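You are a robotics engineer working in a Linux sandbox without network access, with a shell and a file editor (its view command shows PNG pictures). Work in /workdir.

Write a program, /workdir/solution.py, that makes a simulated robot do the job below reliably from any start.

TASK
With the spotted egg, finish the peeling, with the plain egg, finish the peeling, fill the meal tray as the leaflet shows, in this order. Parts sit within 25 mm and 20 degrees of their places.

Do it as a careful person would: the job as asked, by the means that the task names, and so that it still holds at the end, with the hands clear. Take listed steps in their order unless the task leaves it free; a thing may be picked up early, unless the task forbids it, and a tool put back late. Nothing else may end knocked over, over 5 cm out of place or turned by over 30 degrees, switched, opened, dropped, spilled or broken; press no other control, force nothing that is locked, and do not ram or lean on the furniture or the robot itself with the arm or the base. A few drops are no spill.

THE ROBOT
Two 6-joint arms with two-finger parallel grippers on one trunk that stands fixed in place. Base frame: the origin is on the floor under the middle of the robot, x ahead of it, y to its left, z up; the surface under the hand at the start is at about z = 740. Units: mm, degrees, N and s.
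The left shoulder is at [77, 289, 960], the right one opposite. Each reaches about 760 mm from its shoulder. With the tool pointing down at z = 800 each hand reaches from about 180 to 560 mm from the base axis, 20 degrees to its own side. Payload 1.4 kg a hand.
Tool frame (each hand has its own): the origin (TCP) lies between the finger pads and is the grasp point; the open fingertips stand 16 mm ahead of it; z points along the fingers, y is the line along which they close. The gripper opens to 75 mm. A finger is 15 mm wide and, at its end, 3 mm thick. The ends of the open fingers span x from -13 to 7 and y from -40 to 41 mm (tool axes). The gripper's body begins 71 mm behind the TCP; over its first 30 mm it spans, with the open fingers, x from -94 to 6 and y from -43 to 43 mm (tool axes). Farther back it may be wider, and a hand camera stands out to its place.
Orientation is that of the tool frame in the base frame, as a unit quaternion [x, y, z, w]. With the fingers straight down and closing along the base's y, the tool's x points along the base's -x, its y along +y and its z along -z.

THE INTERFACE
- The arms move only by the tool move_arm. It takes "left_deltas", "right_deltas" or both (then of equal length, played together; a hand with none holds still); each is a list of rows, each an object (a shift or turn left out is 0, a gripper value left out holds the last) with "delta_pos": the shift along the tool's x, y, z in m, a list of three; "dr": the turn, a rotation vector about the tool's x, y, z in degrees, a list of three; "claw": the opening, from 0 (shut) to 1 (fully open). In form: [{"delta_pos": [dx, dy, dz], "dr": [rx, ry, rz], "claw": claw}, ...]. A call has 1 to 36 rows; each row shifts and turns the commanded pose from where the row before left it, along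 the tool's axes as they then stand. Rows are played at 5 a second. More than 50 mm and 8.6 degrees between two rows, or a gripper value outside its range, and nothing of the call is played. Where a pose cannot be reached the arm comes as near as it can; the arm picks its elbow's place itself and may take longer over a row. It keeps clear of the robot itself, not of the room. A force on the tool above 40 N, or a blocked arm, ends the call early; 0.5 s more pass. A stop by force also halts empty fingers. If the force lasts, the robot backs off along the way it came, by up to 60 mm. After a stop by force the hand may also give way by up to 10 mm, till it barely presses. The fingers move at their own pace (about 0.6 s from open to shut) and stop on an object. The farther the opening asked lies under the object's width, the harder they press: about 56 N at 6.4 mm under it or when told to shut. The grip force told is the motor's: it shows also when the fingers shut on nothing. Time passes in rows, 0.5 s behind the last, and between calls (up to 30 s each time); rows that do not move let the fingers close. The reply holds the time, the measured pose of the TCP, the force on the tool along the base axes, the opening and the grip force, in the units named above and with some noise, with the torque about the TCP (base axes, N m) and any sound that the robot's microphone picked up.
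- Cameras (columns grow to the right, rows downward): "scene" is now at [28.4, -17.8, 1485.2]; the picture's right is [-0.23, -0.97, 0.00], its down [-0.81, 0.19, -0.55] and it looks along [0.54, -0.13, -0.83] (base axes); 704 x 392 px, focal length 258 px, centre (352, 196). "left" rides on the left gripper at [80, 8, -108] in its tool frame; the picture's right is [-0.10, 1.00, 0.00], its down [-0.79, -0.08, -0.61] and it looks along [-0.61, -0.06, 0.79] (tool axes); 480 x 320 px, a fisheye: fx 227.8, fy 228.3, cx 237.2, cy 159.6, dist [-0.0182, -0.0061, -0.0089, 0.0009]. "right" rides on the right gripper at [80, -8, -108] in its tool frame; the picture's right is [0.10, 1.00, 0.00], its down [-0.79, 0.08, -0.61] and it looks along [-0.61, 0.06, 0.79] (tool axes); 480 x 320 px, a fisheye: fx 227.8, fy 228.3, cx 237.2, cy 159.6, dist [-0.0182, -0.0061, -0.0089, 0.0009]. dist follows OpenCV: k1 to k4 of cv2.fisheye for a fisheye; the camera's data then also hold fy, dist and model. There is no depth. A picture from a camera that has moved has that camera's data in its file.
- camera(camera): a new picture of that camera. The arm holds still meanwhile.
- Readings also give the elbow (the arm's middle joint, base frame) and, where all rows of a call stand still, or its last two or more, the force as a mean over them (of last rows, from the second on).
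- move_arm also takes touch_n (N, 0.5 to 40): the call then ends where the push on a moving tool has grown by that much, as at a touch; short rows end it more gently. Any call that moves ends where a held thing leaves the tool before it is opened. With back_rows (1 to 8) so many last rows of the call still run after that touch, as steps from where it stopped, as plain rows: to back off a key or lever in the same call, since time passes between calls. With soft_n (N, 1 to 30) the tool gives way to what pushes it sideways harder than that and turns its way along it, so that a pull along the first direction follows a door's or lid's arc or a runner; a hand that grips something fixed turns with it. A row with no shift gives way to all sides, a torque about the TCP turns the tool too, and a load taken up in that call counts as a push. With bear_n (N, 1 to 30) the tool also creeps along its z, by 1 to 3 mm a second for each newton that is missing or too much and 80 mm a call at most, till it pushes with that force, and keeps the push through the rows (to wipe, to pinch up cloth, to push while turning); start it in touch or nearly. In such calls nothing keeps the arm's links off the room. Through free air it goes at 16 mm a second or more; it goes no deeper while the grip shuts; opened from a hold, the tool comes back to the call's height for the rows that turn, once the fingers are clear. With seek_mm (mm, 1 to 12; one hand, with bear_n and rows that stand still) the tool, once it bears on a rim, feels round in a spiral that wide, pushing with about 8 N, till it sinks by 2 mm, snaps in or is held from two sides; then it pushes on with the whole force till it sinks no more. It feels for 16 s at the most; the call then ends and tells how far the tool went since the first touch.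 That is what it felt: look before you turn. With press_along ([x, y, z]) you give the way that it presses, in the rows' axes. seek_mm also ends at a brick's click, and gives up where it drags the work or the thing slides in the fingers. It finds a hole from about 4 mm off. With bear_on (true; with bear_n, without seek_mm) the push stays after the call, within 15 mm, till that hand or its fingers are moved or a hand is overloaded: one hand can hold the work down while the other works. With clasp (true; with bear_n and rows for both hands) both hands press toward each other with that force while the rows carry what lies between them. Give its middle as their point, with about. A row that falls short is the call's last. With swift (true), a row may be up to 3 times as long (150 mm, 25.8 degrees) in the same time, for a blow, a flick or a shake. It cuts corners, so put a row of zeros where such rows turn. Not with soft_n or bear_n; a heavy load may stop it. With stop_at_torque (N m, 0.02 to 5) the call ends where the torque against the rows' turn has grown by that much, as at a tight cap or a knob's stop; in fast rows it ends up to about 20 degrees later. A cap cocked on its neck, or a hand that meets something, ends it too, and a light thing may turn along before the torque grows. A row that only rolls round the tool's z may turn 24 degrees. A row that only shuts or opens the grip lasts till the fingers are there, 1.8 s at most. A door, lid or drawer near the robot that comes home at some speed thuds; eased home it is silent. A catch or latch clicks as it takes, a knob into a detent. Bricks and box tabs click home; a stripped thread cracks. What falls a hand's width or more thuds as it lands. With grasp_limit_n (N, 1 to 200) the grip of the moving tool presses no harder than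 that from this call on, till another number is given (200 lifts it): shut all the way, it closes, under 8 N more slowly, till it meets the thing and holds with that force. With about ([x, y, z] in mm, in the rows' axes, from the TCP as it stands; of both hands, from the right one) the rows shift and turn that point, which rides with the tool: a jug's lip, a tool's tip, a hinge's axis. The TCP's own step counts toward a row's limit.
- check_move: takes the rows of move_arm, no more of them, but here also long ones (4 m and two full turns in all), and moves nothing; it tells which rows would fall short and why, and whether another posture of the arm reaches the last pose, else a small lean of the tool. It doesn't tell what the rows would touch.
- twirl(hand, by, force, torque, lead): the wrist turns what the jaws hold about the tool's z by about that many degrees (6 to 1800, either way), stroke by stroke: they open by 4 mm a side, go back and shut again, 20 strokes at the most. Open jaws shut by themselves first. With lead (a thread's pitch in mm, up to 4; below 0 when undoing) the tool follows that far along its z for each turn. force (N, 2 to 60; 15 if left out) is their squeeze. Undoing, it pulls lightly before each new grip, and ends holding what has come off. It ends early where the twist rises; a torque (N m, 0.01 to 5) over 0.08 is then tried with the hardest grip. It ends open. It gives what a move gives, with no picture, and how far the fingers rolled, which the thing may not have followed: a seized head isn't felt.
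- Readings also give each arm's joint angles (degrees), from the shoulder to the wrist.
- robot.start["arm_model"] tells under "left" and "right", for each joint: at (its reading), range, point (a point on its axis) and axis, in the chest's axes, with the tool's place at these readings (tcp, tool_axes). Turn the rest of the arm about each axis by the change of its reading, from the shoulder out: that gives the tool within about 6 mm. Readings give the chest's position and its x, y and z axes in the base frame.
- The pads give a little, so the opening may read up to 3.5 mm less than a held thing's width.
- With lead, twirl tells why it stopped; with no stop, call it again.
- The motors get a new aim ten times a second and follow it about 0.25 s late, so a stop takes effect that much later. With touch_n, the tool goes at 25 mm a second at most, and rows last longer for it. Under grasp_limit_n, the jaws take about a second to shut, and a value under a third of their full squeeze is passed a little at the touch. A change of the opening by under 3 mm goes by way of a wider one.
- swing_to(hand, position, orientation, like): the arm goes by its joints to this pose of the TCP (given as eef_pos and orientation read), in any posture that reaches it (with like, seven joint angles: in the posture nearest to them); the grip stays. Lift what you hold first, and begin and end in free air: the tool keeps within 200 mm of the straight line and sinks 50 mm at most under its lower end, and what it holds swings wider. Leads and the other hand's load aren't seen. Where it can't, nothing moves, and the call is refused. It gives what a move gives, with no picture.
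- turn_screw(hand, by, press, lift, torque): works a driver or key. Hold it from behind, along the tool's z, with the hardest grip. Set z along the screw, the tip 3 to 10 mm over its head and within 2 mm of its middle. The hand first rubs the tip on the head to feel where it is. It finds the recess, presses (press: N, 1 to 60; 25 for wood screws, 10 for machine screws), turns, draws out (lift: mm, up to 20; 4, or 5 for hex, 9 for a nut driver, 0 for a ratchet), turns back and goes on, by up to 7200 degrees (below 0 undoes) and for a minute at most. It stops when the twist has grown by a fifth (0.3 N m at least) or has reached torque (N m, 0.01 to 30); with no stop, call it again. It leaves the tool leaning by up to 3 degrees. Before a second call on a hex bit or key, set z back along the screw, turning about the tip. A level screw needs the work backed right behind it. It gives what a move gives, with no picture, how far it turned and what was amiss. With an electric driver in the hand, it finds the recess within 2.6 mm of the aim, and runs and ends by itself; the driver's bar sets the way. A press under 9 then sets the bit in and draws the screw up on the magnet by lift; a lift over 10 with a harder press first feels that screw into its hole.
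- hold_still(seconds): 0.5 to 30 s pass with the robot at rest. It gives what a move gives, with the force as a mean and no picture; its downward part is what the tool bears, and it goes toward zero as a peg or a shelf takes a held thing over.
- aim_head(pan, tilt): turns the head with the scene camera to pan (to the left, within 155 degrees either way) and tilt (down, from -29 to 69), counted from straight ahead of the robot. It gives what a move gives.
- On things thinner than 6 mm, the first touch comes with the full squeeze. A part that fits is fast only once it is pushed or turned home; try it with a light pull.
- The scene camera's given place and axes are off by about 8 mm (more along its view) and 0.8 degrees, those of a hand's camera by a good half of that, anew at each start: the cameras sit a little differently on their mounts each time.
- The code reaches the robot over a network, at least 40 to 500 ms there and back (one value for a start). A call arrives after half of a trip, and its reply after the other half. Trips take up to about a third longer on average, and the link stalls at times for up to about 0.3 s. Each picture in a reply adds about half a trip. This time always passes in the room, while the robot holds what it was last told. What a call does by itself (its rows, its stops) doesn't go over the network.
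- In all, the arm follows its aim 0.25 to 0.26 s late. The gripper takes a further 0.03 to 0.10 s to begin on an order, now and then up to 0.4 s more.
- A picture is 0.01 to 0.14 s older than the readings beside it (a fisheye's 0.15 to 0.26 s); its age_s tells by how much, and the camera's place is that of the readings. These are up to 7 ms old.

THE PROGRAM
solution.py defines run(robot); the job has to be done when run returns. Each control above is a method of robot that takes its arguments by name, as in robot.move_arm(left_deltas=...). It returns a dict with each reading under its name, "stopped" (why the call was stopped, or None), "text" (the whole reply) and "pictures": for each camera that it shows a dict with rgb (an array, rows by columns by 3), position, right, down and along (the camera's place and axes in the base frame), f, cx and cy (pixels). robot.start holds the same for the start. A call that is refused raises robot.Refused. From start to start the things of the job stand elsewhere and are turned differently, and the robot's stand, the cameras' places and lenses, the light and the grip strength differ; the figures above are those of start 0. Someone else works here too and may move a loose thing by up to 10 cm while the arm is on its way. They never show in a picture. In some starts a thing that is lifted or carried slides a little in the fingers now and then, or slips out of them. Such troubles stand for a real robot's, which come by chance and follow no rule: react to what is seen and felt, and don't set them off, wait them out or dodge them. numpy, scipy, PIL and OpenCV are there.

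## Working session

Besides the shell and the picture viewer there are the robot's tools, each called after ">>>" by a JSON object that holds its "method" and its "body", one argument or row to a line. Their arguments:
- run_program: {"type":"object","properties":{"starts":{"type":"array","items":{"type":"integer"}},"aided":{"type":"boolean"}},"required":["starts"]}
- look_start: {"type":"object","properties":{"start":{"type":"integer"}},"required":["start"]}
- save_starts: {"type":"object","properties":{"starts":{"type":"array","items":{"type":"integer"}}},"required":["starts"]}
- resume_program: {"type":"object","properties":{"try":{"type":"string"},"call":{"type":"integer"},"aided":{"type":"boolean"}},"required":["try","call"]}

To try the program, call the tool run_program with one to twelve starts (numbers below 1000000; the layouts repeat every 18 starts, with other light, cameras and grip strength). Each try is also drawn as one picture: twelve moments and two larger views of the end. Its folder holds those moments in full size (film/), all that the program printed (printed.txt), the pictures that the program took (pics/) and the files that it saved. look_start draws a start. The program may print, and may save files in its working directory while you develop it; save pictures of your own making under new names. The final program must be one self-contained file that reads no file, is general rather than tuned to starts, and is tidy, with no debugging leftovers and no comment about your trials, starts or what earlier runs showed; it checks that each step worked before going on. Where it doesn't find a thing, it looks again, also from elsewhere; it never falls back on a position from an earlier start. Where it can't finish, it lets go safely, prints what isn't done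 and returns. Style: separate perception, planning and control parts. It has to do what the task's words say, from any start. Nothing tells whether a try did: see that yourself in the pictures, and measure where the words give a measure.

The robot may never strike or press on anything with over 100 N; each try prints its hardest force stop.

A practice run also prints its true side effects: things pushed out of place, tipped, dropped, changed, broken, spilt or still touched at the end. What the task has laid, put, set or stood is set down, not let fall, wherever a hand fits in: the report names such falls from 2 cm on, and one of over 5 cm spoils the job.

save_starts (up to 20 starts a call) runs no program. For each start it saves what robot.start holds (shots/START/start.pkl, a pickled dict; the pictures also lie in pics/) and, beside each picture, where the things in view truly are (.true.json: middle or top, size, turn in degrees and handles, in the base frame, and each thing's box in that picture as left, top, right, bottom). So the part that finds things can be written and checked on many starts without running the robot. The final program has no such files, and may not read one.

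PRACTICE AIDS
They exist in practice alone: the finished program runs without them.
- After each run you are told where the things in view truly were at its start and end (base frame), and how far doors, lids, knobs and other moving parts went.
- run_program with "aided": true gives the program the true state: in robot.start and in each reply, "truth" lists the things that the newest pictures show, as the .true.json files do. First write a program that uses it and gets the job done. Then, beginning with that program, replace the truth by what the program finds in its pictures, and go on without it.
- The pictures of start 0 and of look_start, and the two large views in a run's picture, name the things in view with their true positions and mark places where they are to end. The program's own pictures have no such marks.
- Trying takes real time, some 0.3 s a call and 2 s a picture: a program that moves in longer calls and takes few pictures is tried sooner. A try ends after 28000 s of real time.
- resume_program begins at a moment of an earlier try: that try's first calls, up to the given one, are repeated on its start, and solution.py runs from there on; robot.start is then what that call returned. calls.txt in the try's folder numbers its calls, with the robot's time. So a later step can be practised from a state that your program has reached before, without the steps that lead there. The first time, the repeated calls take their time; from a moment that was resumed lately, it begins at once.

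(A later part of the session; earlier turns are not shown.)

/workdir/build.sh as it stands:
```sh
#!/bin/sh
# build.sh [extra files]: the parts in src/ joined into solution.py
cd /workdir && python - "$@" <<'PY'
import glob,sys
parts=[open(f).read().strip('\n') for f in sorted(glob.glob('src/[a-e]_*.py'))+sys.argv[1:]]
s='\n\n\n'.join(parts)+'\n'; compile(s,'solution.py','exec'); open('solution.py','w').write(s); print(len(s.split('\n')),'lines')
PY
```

```bash
cd /workdir && ./build.sh dev/trace.py && python -c "import ast;ast.parse(open('solution.py').read())" && wc -l solution.py src/*.py && cat dev/brief.sh && ls runs | tail -8
```

```text
2516 lines
  2515 solution.py
   360 src/a_geometry.py
   733 src/b_perception.py
   626 src/c_planning.py
   221 src/d_control.py
   481 src/e_job.py
  4936 total
#!/bin/sh
# brief.sh RUN : the outline of a trace
grep -E "SETBACK|SERVED|PEELED|DRAWN|end pics|Traceback|Error|>>" runs/$1/trace.txt | sed 's/is not where it was expected/lost/; s/the commanded pose.*//' | cut -c1-130 | awk '{k=$3$4$5$6$7; if(k==p){n++} else {if(n)print "   (+" n " more)"; n=0; print}; p=k} END{if(n)print "   (+" n " more)"}'
027_start13
027_start17
027_start2
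027_start8
028_start20
028_start21
028_start22
028_start23
```

```bash
cd /workdir && cat src/e_job.py
```

```text
# ======================================================================
# The job
# ======================================================================

HEAD_AIMS = ((-5, 56), (-25, 50), (15, 50), (-5, 66))
LAST_LOOK = 28.0            # height above a grasp from which the hand aims for the last time
CARRY_HEIGHT = 44.0
RUB_FORCE, EGG_FORCE, FIRM_FORCE, SCOUR_FORCE, FAR_FORCE = 2, 8, 15, 20, 30
SCOUR_DEPTHS = (19, 25)     # how far the command lies below the floor for a first and a second try
DRAW_DEPTH, SCOOP_DEPTH = 20, 8
SHELL_AREA = 450.0          # the least that shows of a loose piece, in mm²
SHELL_THICKNESS = 1.7       # what a piece adds to the opening once it is loose under a pad


class Job:
    def __init__(self, robot):
        self.robot = robot
        self.table = Table()
        self.arms = [Arm(robot, hand) for hand in SIDE]
        self.active = self.arms[0]      # the arm that moved last
        self.held = None                # the thing in its hand
        self.hold = None                # the pose of that thing in the tool's frame
        self.held_width = 0.0
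        self.setback = None             # the setback that is still to be recovered from
        self.shown = []                 # the things that the last look showed

    # ------------------------------------------------------------ moving about

    def travel(self, arm, goal, opening=FULL_OPENING):
        """Take an arm over the things to a pose, with the other arm out of the way."""
        for other in self.arms:
            if other is not arm:
                self.park(other)
        self.fly(arm, goal, opening)

    def fly(self, arm, goal, opening=FULL_OPENING):
        self.active = arm
        if self.held is None:
            arm.trim = np.zeros(6)
            arm.follow(plan_path(self.table, arm, goal, opening), opening)
        else:
            arm.trim = np.r_[3 * Z, 0, 0, 0]
            arm.follow(plan_path(self.table, arm, goal, arm.opening, self.held))
            self.track(arm)

    def is_parked(self, arm):
        return norm(at(arm.pose) - at(parking(arm.hand))) < 40

    def park(self, *arms):
        for arm in arms:
            if not self.is_parked(arm):
                self.fly(arm, parking(arm.hand))

    def track(self, arm):
        """Let the held thing's pose follow the hand."""
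        if self.held is not None:
            self.held.pose = arm.pose @ self.hold

    def is_holding(self, arm):
        return self.held is not None and arm.opening > self.held_width - 14

    # ------------------------------------------------------------ looking

    def wide_views(self):
        """Views of the whole table: the scene camera's with several aims, then those of the hands."""
        for pan, tilt in HEAD_AIMS:
            self.park(*self.arms)
            self.robot.aim_head(pan=pan, tilt=tilt)
            picture = self.robot.camera(camera='scene')['pictures']['scene']
            yield View(picture, camera_pose(picture))
        for arm in self.arms:
            for tool in lookouts(arm.hand):
                self.travel(arm, tool)
                yield arm.look()

    def find_all(self):
        """Look over the table, from one place after another, until everything has been seen."""
        table = self.table
        for view in self.wide_views():
            survey(view, table, [thing for thing in table.everything if thing.pose is None])
            if table.things == table.everything:
                return

    def look(self, arm, *wanted):
        """Look with a hand's camera, and correct the arm and the things near it. The wanted things must show."""
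        view, tool = arm.look(), arm.pose
        if self.held is not None:
            if not self.is_holding(arm):
                raise Setback(f'the {self.held.name} has slipped out')
            self.track(arm)
            pose = fit_held(view, self.held, tool)
            if pose is not None:
                self.held.pose, self.hold = pose, inverse(tool) @ pose
            hide_food(view, self.held)
        self.shown, error = inspect(view, self.table, tool, (4, 2) if arm.gaugings else (8, 3), wanted, self.held)
        arm.correct(error, any(thing.kind in HOLLOWS for thing in self.shown))
        self.track(arm)
        for thing in wanted:
            if thing not in self.shown:
                raise Lost(thing)
        return view.moved(arm.pose @ inverse(tool))

    def overlook(self, thing, *more):
        """A view from above that shows a thing, and maybe more."""
        require(thing, *more)
        move = cheapest(self.arms, lambda arm, bound: viewpoint(arm, thing, bound))
        if move is None:
            raise Setback(f'the {thing.name} is out of reach')
        self.travel(move.arm, move.place)
        return self.look(move.arm, thing, *more)

    def examine(self, *things):
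        """Like overlook, from other sides if need be; None if no view shows the things."""
        views = []
        return views[0] if self.persist(lambda: views.append(self.overlook(*things)), lambda: views, 4) else None

    def seek(self, thing):
        """Look for a lost thing where it last was, then wherever a wide view shows one like it."""
        def is_there():
            with suppress(Setback):
                self.overlook(thing)
                return True

        last, ruled_out = thing.pose, []
        if is_there():
            return
        for view in self.wide_views():
            if not survey(view, self.table, [thing], ruled_out):
                continue
            if thing.pose is last or is_there():
                return
            ruled_out.append(at(thing.pose))
            if last is None:
                thing.pose = None
            else:
                note_pose(self.table, thing, last)
                last = thing.pose

    # ------------------------------------------------------------ gripping

    def approach(self, thing, move, plan, above=raised, opening=FULL_OPENING):
        """Bring the hand over a thing, and return the move as `plan(arm, bound)` renews it after each look."""
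        arm = move.arm
        for looks in range(6):
            self.travel(arm, above(move.grasp.tool), opening)
            self.look(arm, thing)
            move = plan(arm, np.inf)
            if move is None:
                raise Setback(f'no way to get at the {thing.name}')
            if is_close(arm.pose, above(move.grasp.tool), looks):
                return move
        raise Setback(f'the hand did not come to rest over the {thing.name}')

    def reach_for(self, thing, move, plan):
        """Bring the open fingers just above a thing, and aim them for the last time."""
        move = self.approach(thing, move, plan)
        grasp, before = move.grasp, thing.pose
        move.arm.come_over(grasp.tool, LAST_LOOK, raised, grasp.width + 2 * grasp.gap)
        if shows_well(thing, move.arm.pose):
            self.look(move.arm, thing)
        if norm(at(thing.pose) - at(before)) > 12:
            raise Setback(f'the {thing.name} has moved')
        grasp.tool = shift(at(thing.pose) - at(before)) @ grasp.tool
        return move

    def pick_up(self, thing, grasps_of, places_for, force):
        """Take a thing with a grasp that suits one of the places that `places_for(arm, fine)` gives;
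        returns the move, or None if no arm has one."""
        def plan(arm, bound):
            return plan_move(self.table, arm, thing, grasps_of(thing), places_for(arm, False), bound)

        move = cheapest(self.arms, plan)
        if move is None:
            return None
        move = self.reach_for(thing, move, plan)
        arm, grasp = move.arm, move.grasp
        arm.come_down(grasp.tool)
        arm.settle(grasp.tool, 2.0)
        if is_scoop(grasp.tool):
            arm.go(lifted(grasp.tool, -SCOOP_DEPTH), 8)
        arm.grip(force)
        if not -9 < arm.opening - grasp.width < 7:
            raise Setback(f'the fingers did not close on the {thing.name}')
        self.held, self.hold, self.held_width = thing, gripped(thing, arm.pose), arm.opening
        self.lift(arm)
        return move

    def lift(self, arm):
        arm.go(lifted(arm.pose, CARRY_HEIGHT), 10)
        self.track(arm)

    def placing(self, arm, places_for):
        """The tool's pose for the best of the places that the held thing can be brought to."""
        grasp = Grasps(arm.pose[None], np.array([arm.opening + 1]), np.array([RELEASE_GAP]), np.zeros(1))
        move = best_place(self.table, arm, self.held, grasp, places_for(arm, True))
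        if move is None:
            raise Setback(f'no room to set the {self.held.name} down')
        return move.place

    def carry(self, arm, place, places_for, *vessel):
        """Carry the held thing over a place, renewing that after each look; returns the place."""
        for looks in range(5):
            self.travel(arm, lifted(place, CARRY_HEIGHT))
            self.look(arm, *vessel)
            place = self.placing(arm, places_for)
            if is_close(arm.pose, lifted(place, CARRY_HEIGHT), looks):
                break
        return place

    def lay_down(self, arm, place, places_for, *vessel):
        """Set the held thing down at the best of the places, and see where it has come to rest."""
        thing = self.held
        place = self.carry(arm, place, places_for, *vessel)
        arm.come_over(place, LAST_LOOK, lifted)
        arm.take_up_slack()
        arm.go(lifted(place, -2), 9)
        self.let_go(arm, release_opening(self.table, thing, arm.pose, arm.opening + 1.5))
        self.look(arm, thing)

    def let_go(self, arm, opening):
        """Open the fingers as far as there is room, lift the hand if it is among the things, and open it fully."""
        self.track(arm)
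        if self.held is not None:
            note_pose(self.table, self.held, self.held.pose)
            self.held = None
        for egg in self.table.eggs:
            egg.certainty = 0.0
        arm.set_fingers(opening)
        if at(arm.pose)[2] < TABLE_Z + 75:
            arm.go(raised(arm.pose, HOVER + 5), 15)
        arm.set_fingers(FULL_OPENING, 2)

    def transfer(self, thing, places_for, *vessel, far=False):
        """Move a thing to one of the places; False if no arm can."""
        force = EGG_FORCE if thing.kind is EGG else FAR_FORCE if far and thing.kind.period else FIRM_FORCE
        move = self.pick_up(thing, lambda thing: grasps_for(thing, far), places_for, force)
        if move is not None:
            self.lay_down(move.arm, move.place, places_for, *vessel)
        return move is not None

    def draw_nearer(self, thing):
        """Draw a thing that is too far to grip a little nearer, with the fingers laid on top of it; False if no arm can."""
        def plan(arm, bound):
            return plan_draw(self.table, arm, thing, bound)

        move = cheapest(self.arms, plan)
        if move is None:
            return False
        move = self.approach(thing, move, plan, lifted, 0.0)
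        move.arm.draw(move.grasp.tool, move.place, DRAW_DEPTH)
        self.look(move.arm, thing)
        return True

    # ------------------------------------------------------------ setbacks

    def set_aside(self, arm):
        """Set the held thing down at the nearest free place."""
        self.track(arm)
        if at(self.held.pose)[2] < TABLE_Z + CARRY_HEIGHT:
            self.lift(arm)
        places = spare_places(self.table, self.held)
        self.lay_down(arm, self.placing(arm, lambda arm, fine: places), lambda arm, fine: places)

    def recover(self):
        """After a setback: set down what is held, lift the hand clear, and find what was lost."""
        arm, thing = self.active, self.held
        arm.shunned.append(arm.pose)
        arm.wait_for_fingers()
        if self.is_holding(arm):
            self.set_aside(arm)
        else:
            self.let_go(arm, arm.opening + 10)
            if thing is not None:
                self.look(arm, thing)
        if isinstance(self.setback, Lost):
            self.seek(self.setback.thing)
            for food in self.table.contents(self.setback.thing):
                if food not in self.shown:
                    self.seek(food)
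        self.setback = None

    def persist(self, step, done, tries):
        """Repeat a step until it is done, with a recovery after each setback."""
        for arm in self.arms:
            arm.shunned = []
        while tries > 0:
            try:
                if self.setback is not None:
                    self.recover()
                if not done():
                    step()
                if done():
                    return True
                tries -= 1
            except Setback as setback:
                print('Setback:', setback)
                self.setback = setback
                tries -= setback.tries_used
        return False

    # ------------------------------------------------------------ peeling

    def scour_egg(self, egg, piece, work):
        """Take an egg up and rub a piece of its shell off on the floor of the dish, until that is seen to lie there."""
        table = self.table

        def scouring(arm, fine):
            return scouring_places(table, arm, egg, piece)

        def resting(arm, fine):
            return resting_places(table, arm, egg)

        move = self.pick_up(egg, side_grasps, scouring, SCOUR_FORCE)
        if move is None:
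            return self.turn_egg(egg)
        arm = move.arm
        spot = self.carry(arm, move.place, scouring, table.dish) @ self.hold
        hover, before = arm.pose, litter_at(table, at(spot)[None], 36)

        def came_off():
            return litter_at(table, at(spot)[None], 36) > before + SHELL_AREA

        for depth in SCOUR_DEPTHS:
            place = spot @ inverse(self.hold)
            arm.come_over(place, LAST_LOOK, lifted)
            arm.scour(place, depth, SCOUR_SWAY + 5)
            work[piece] -= 0.3 if piece == UNDERSIDE else 0.2
            arm.go(hover, 12)
            self.look(arm)
            if came_off():
                work[piece] = 0
                break
        self.lay_down(arm, self.placing(arm, resting), resting, table.dish)
        if came_off():
            work[piece] = 0

    def turn_egg(self, egg):
        """Lay an egg that can't be worked on where it is at a better place in the dish."""
        if not (self.transfer(egg, lambda arm, fine: resting_places(self.table, arm, egg), self.table.dish)
                or self.bring_nearer(egg)):
            raise Stuck(egg)

    def rub_flanks(self, egg, work):
        """Slide the lightly shut fingers down an egg's flanks, until both pieces are felt to come loose and part them."""
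        def plan(arm, bound):
            return plan_rub(self.table, arm, egg, bound)

        move = cheapest(self.arms, plan) if self.table.dish.covers(at(egg.pose)) else None
        if move is None:
            return self.turn_egg(egg)
        move = self.reach_for(egg, move, plan)
        arm, top = move.arm, raised(move.grasp.tool, RUB_TO - RUB_FROM - 1)
        arm.come_down(top)
        for _ in range(3):
            arm.settle(top, 2.0)
            arm.grip(RUB_FORCE)
            if not -6 < arm.opening - move.grasp.width < 7:
                raise Setback(f'the fingers did not close on the {egg.name}')
            parted = arm.opening + 1.6 * SHELL_THICKNESS
            work[FLANKS] -= arm.stroke_down(RUB_TO - RUB_FROM, lambda: arm.opening > parted) / 25
            if arm.opening > parted:
                work[FLANKS] = 0
            if work[FLANKS] <= 0:
                break
            arm.set_fingers(arm.opening + 8)
            arm.go(top, 8)
        self.let_go(arm, release_opening(self.table, egg, arm.pose, arm.opening + 1.5))
        self.look(arm, egg)

    def peel(self, egg):
        """Take the shell off an egg. A piece is done with once it was seen or felt to come loose,
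        or has been rubbed several times as far as a piece needs."""
        work = dict.fromkeys((UNDERSIDE, CAP, FLANKS), 1.0)

        def step():
            require(self.table.dish, egg)
            piece = next(piece for piece in work if work[piece] > 0)
            if piece == FLANKS:
                self.rub_flanks(egg, work)
            else:
                self.scour_egg(egg, piece, work)

        egg.peeled = self.persist(step, lambda: max(work.values()) <= 0, 24)
        return egg.peeled

    # ------------------------------------------------------------ filling the tray

    def bring_nearer(self, thing):
        """Carry a thing that is hard to get at to a handier spot, or draw it there; False if no arm can."""
        if thing not in self.shown:
            self.overlook(thing)
            return True
        nearer = nearer_places(self.table, thing)
        return self.transfer(thing, lambda arm, fine: nearer, far=True) or self.draw_nearer(thing)

    def serve(self, food):
        """Take a food to its place, by way of other spots if no arm can do it in one move."""
        table = self.table

        def places(arm, fine):
            return places_near(table, food, meal_place(table, food), arm.hand, fine)

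        def step():
            require(table.tray, food)
            if self.transfer(food, places, table.tray):
                return
            relay = relay_places(table, self.arms, food, meal_place(table, food))
            if relay is None:
                raise Stuck(table.tray)
            if not (self.transfer(food, lambda arm, fine: relay) or self.bring_nearer(food)):
                raise Stuck(food)

        self.persist(step, lambda: is_served(table, food, 17, 15), 20)

    def confirm(self, food):
        """Whether a food lies well within the bounds of its place, by a look from above and, in doubt, from a second side."""
        table = self.table

        def step():
            self.overlook(food, table.tray)
            self.active.shunned.append(self.active.pose)

        if is_served(table, food, 60, 90):
            self.persist(step, lambda: food in self.shown and is_served(table, food, 15, 12), 2)
        return is_served(table, food, 19, 15)

    def fill_tray(self):
        table = self.table
        view = self.examine(table.tray)
        if view is None:
            return
        table.tray.pose = tray_direction(view, table.tray.pose)
        nearer_roll_first(table)
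        astray = table.foods
        for _ in range(3):
            for food in astray:
                self.serve(food)
            self.shown = []
            astray = [food for food in table.foods if not self.confirm(food)]
            if not astray:
                return

    # ------------------------------------------------------------ from start to end

    def work(self):
        table = self.table
        self.persist(self.find_all, lambda: table.things == table.everything, 1)
        self.examine(table.dish, *table.eggs)
        if all(self.peel(egg) for egg in table.eggs):
            self.fill_tray()

    def withdraw(self):
        """Leave both hands empty and clear of the table."""
        def clear():
            return self.held is None and all(map(self.is_parked, self.arms))

        def lower_and_open():
            arm = self.active
            if self.held is not None:
                self.track(arm)
                arm.go(shift(self.table.at_rest(self.held.kind, at(self.held.pose)) - at(self.held.pose)) @ arm.pose, 6)
            self.let_go(arm, arm.opening + 10)

        for _ in range(3):
            if self.persist(lambda: self.park(*self.arms), clear, 3):
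                return
            self.setback = None
            self.persist(lower_and_open, lambda: self.held is None, 1)

    def report(self):
        undone = [f'the {egg.name} is not peeled' for egg in self.table.eggs if not egg.peeled]
        undone += [f'the {food.name} is not in its place' for food in self.table.foods if not is_served(self.table, food, 25, 20)]
        print('Not done: ' + '; '.join(undone) + '.' if undone else 'Both eggs are peeled and the tray is filled.')


def run(robot):
    job = Job(robot)
    job.work()
    job.withdraw()
    job.report()
```

>>> {"method": "run_program", "body": {
  "starts": [24,25,26,27],
  "aided": true
}}

```text
start 24: the program ran to its end; ended at 1102 s after 545 calls; force stops 0; side effects: none; picture: runs/029_start24/film.png
truly, at the start (base frame, mm): spotted egg middle [540.0, 370.0, 765.0], turned -16.0 degrees; plain egg middle [535.0, 288.0, 765.0], turned 9.0 degrees; steel meal tray middle [546.0, 57.0, 753.0], turned 16.0 degrees; rice cake roll middle [697.0, -243.0, 762.0], turned 86.0 degrees; rice cake roll middle [323.0, -267.0, 758.0], turned 111.0 degrees; fried tempeh middle [541.0, -186.0, 753.0], turned -86.0 degrees; chilli sauce tub middle [585.0, -304.0, 758.0], turned 37.0 degrees; tangerine middle [467.0, -205.0, 767.0], turned -91.0 degrees; green peeling dish middle [540.0, 330.0, 755.0], turned -90.0 degrees; serving platter middle [575.0, -227.0, 747.0], turned -91.0 degrees
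truly, at the end (base frame, mm): spotted egg middle [433.0, 79.0, 765.0], turned 95.0 degrees; plain egg middle [486.0, 93.0, 766.0], turned 96.0 degrees; steel meal tray middle [546.0, 57.0, 753.0], turned 16.0 degrees; rice cake roll middle [508.0, -21.0, 762.0], turned 15.0 degrees; rice cake roll middle [499.0, 21.0, 762.0], turned -166.0 degrees; fried tempeh middle [634.0, 30.0, 753.0], turned -154.0 degrees; chilli sauce tub middle [546.0, 112.0, 758.0], turned 79.0 degrees; tangerine middle [631.0, 134.0, 767.0], turned -55.0 degrees; green peeling dish middle [546.0, 329.0, 755.0], turned -90.0 degrees
Setback: the right arm stopped: stopped in row 15 (right hand): the held thing left the tool; the commanded pose is now the measured one
Setback: the fingers did not close on the tub
Both eggs are peeled and the tray is filled.

start 25: the program ran to its end; ended at 984 s after 596 calls; force stops 0; side effects: none; picture: runs/029_start25/film.png
truly, at the start (base frame, mm): spotted egg middle [540.0, 270.0, 765.0], turned -16.0 degrees; plain egg middle [535.0, 188.0, 765.0], turned 9.0 degrees; steel meal tray middle [410.0, -65.0, 753.0], turned 175.0 degrees; rice cake roll middle [676.0, -34.0, 758.0], turned -66.0 degrees; rice cake roll middle [310.0, -277.0, 758.0], turned 102.0 degrees; fried tempeh middle [535.0, -330.0, 753.0], turned 98.0 degrees; chilli sauce tub middle [649.0, -165.0, 754.0], turned 160.0 degrees; tangerine middle [457.0, -305.0, 767.0], turned -90.0 degrees; green peeling dish middle [540.0, 230.0, 755.0], turned -90.0 degrees; serving platter middle [565.0, -325.0, 747.0], turned -90.0 degrees
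truly, at the end (base frame, mm): spotted egg middle [512.0, -131.0, 766.0], turned -96.0 degrees; plain egg middle [464.0, -125.0, 766.0], turned -87.0 degrees; steel meal tray middle [411.0, -66.0, 753.0], turned 175.0 degrees; rice cake roll middle [469.0, -5.0, 762.0], turned -5.0 degrees; rice cake roll middle [465.0, -49.0, 762.0], turned -4.0 degrees; fried tempeh middle [334.0, -15.0, 753.0], turned 175.0 degrees; chilli sauce tub middle [381.0, -119.0, 758.0], turned 125.0 degrees; tangerine middle [306.0, -114.0, 767.0], turned -111.0 degrees; serving platter middle [565.0, -325.0, 747.0], turned -90.0 degrees; green peeling dish middle [533.0, 235.0, 755.0], turned -89.0 degrees
Setback: the right arm stopped: stopped in row 7 (right hand): the held thing left the tool; the commanded pose is now the measured one
Both eggs are peeled and the tray is filled.

start 26: the program ran to its end; ended at 954 s after 512 calls; force stops 0; side effects: none; picture: runs/029_start26/film.png
truly, at the start (base frame, mm): spotted egg middle [540.0, 320.0, 765.0], turned -16.0 degrees; plain egg middle [535.0, 238.0, 765.0], turned 9.0 degrees; steel meal tray middle [547.0, 1.0, 753.0], turned -19.0 degrees; rice cake roll middle [797.0, -292.0, 758.0], turned 115.0 degrees; rice cake roll middle [602.0, -275.0, 762.0], turned -90.0 degrees; fried tempeh middle [278.0, -195.0, 749.0], turned 143.0 degrees; chilli sauce tub middle [485.0, -324.0, 758.0], turned -93.0 degrees; tangerine middle [457.0, -255.0, 767.0], turned -90.0 degrees; serving platter middle [565.0, -275.0, 747.0], turned -90.0 degrees; green peeling dish middle [540.0, 280.0, 755.0], turned -90.0 degrees
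truly, at the end (base frame, mm): spotted egg middle [464.0, 89.0, 765.0], turned 64.0 degrees; plain egg middle [519.0, 71.0, 765.0], turned 70.0 degrees; steel meal tray middle [545.0, 2.0, 753.0], turned -19.0 degrees; rice cake roll middle [829.0, -280.0, 758.0], turned 113.0 degrees; rice cake roll middle [486.0, -3.0, 762.0], turned -18.0 degrees; fried tempeh middle [604.0, -69.0, 753.0], turned 161.0 degrees; chilli sauce tub middle [580.0, 48.0, 758.0], turned -156.0 degrees; tangerine middle [650.0, 26.0, 767.0], turned -110.0 degrees; green peeling dish middle [542.0, 275.0, 755.0], turned -89.0 degrees; leaflet middle [856.0, 10.0, 873.0], turned -98.0 degrees; serving platter middle [565.0, -275.0, 747.0], turned -90.0 degrees
Setback: the fingers did not close on the second roll
Setback: no way to get at the second roll
Setback: the second roll leaves no way to go on
Setback: the second roll leaves no way to go on
Setback: the second roll leaves no way to go on
Setback: the second roll is out of reach
Setback: the second roll is out of reach
Setback: the second roll is out of reach
Setback: the second roll is out of reach
Setback: the second roll is out of reach
Setback: the second roll is out of reach
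Setback: the second roll is out of reach
Setback: the second roll is out of reach
Setback: the second roll is out of reach
Setback: the second roll is out of reach
r
                                  ~^^^^^^^^^
  File "solution.py", line 2358, in serve
    self.persist(step, lambda: is_served(table, food, 17, 15), 20)
    ~~~~~~~~~~~~^^^^^^^^^^^^^^^^^^^^^^^^^^^^^^^^^^^^^^^^^^^^^^^^^^
  File "solution.py", line 2234, in persist
    self.recover()
    ~~~~~~~~~~~~^^
  File "solution.py", line 2508, in _rec
    if _S['n'] > 14: raise RuntimeError('too many setbacks')
                     ^^^^^^^^^^^^^^^^^^^^^^^^^^^^^^^^^^^^^^^
RuntimeError: too many setbacks

start 27: the program ran to its end; ended at 799 s after 473 calls; force stops 0; side effects: none; picture: runs/029_start27/film.png
truly, at the start (base frame, mm): spotted egg middle [540.0, 320.0, 765.0], turned -16.0 degrees; plain egg middle [535.0, 238.0, 765.0], turned 9.0 degrees; steel meal tray middle [406.0, 12.0, 753.0], turned 179.0 degrees; rice cake roll middle [557.0, -357.0, 758.0], turned -174.0 degrees; rice cake roll middle [678.0, -281.0, 762.0], turned 38.0 degrees; fried tempeh middle [362.0, -246.0, 749.0], turned 88.0 degrees; chilli sauce tub middle [674.0, -45.0, 754.0], turned 69.0 degrees; tangerine middle [468.0, -225.0, 767.0], turned -85.0 degrees; green peeling dish middle [540.0, 280.0, 755.0], turned -90.0 degrees; serving platter middle [578.0, -235.0, 747.0], turned -85.0 degrees
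truly, at the end (base frame, mm): spotted egg middle [510.0, -46.0, 765.0], turned -88.0 degrees; plain egg middle [452.0, -43.0, 765.0], turned -87.0 degrees; steel meal tray middle [407.0, 13.0, 753.0], turned 179.0 degrees; rice cake roll middle [461.0, 32.0, 762.0], turned -179.0 degrees; rice cake roll middle [456.0, 79.0, 762.0], turned 2.0 degrees; fried tempeh middle [326.0, 61.0, 753.0], turned 180.0 degrees; chilli sauce tub middle [382.0, -41.0, 758.0], turned 39.0 degrees; tangerine middle [307.0, -41.0, 767.0], turned -68.0 degrees; green peeling dish middle [548.0, 270.0, 755.0], turned -90.0 degrees
Both eggs are peeled and the tray is filled.
```

```bash
cd /workdir && for s in 24 25 26 27; do echo == $s; dev/brief.sh 029_start$s; done; grep -n "second roll" runs/029_start26/trace.txt | cut -c1-260 | head -60
```

```text
== 24
134 t253 PEELED spotted egg True
279 t530 PEELED plain egg True
308 t587 SERVED spotted egg [-4.7 -3.2 -6.5]
335 t653 SERVED plain egg [-0.3 -1.6 -5.3]
358 t704 SERVED first roll [   1.2   -1.8 -179.8]
400 t809    >> ['stopped in row 15 (right hand): the held thing left the tool; 
400 t809 SETBACK the right arm stopped: stopped in row 15 (right hand): the held thing left the tool; 
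432 t867 SERVED second roll [-2.9  4.3 -0.4]
456 t916 SERVED tempeh [ 1.1 -2.8  9.8]
473 t949 SETBACK the fingers did not close on the tub
506 t1009 SERVED tub [-5.5 -4.  14.9]
532 t1075 SERVED tangerine [ 11.5  -4.5 -16.8]
545 t1102 end pics 82 cpu 148
== 25
132 t187 PEELED spotted egg True
345 t502 PEELED plain egg True
372 t544 SERVED spotted egg [ 2.2 -2.3 -3.3]
398 t621 SERVED plain egg [ 7.8 -0.1 11.3]
424 t672 SERVED first roll [  -2.4    4.1 -179.3]
484 t802 SERVED second roll [-1.1 -3.5 -0.2]
498 t830    >> ['stopped in row 7 (right hand): the held thing left the tool; 
498 t830 SETBACK the right arm stopped: stopped in row 7 (right hand): the held thing left the tool; 
531 t881 SERVED tempeh [-0.3 -1.7 -0.3]
559 t920 SERVED tub [ -2.3   0.7 150.3]
582 t953 SERVED tangerine [ -2.1  -0.4 164.9]
596 t984 end pics 92 cpu 167
== 26
120 t168 PEELED spotted egg True
248 t350 PEELED plain egg True
277 t417 SERVED spotted egg [ 1.6 -0.3 -0.5]
302 t472 SERVED plain egg [3.3 0.3 0.3]
330 t521 SERVED first roll [   1.9   -0.5 -179.8]
346 t564 SETBACK the fingers did not close on the second roll
354 t590 SETBACK no way to get at the second roll
357 t595 DRAWN second roll False [ 855.9 -294.2  757.5] 109.35481051972954
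357 t595 SETBACK the second roll leaves no way to go on
363 t612 DRAWN second roll False [ 855.9 -294.2  757.5] 109.35481051972954
363 t612 SETBACK the second roll leaves no way to go on
368 t622 DRAWN second roll False [ 855.9 -294.2  757.5] 109.35481051972954
368 t622 SERVED second roll [ 387.5 -252.9  129.8]
368 t622 SETBACK the second roll leaves no way to go on
417 t692 SERVED tempeh [   0.2   -2.6 -180. ]
440 t732 SERVED tub [  2.2   1.1 -45.2]
467 t799 SERVED tangerine [4.8 3.4 0. ]
485 t846 SETBACK the second roll is out of reach
   (+9 more)
512 t954 Traceback (most recent call last):
    if _S['n'] > 14: raise RuntimeError('too many setbacks')
RuntimeError: too many setbacks
512 t954 end pics 77 cpu 267
== 27
131 t203 PEELED spotted egg True
270 t420 PEELED plain egg True
299 t471 SERVED spotted egg [ 6.2 -1.8 -0.3]
325 t516 SERVED plain egg [-1.8  0.9  0.7]
359 t579 SERVED first roll [  -2.1   -0.4 -179.6]
383 t623 SERVED second roll [  -4.9   -2.7 -177.1]
409 t666 SERVED tempeh [-1.2  0.2  0.4]
438 t730 SERVED tub [ -0.1   0.8 149.7]
462 t770 SERVED tangerine [  -1.1   -0.  -164.9]
473 t799 end pics 73 cpu 95
138:346 t564 SETBACK the fingers did not close on the second roll
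146:354 t590 SETBACK no way to get at the second roll
154:357 t595 DRAWN second roll False [ 855.9 -294.2  757.5] 109.35481051972954
155:357 t595 SETBACK the second roll leaves no way to go on
165:363 t612 DRAWN second roll False [ 855.9 -294.2  757.5] 109.35481051972954
166:363 t612 SETBACK the second roll leaves no way to go on
176:368 t622 DRAWN second roll False [ 855.9 -294.2  757.5] 109.35481051972954
177:368 t622 SERVED second roll [ 387.5 -252.9  129.8]
178:368 t622 SETBACK the second roll leaves no way to go on
235:485 t846 SETBACK the second roll is out of reach
242:488 t859 SETBACK the second roll is out of reach
249:491 t872 SETBACK the second roll is out of reach
256:494 t884 SETBACK the second roll is out of reach
263:497 t897 SETBACK the second roll is out of reach
270:500 t909 SETBACK the second roll is out of reach
277:503 t921 SETBACK the second roll is out of reach
284:506 t931 SETBACK the second roll is out of reach
291:509 t942 SETBACK the second roll is out of reach
298:512 t954 SETBACK the second roll is out of reach
```

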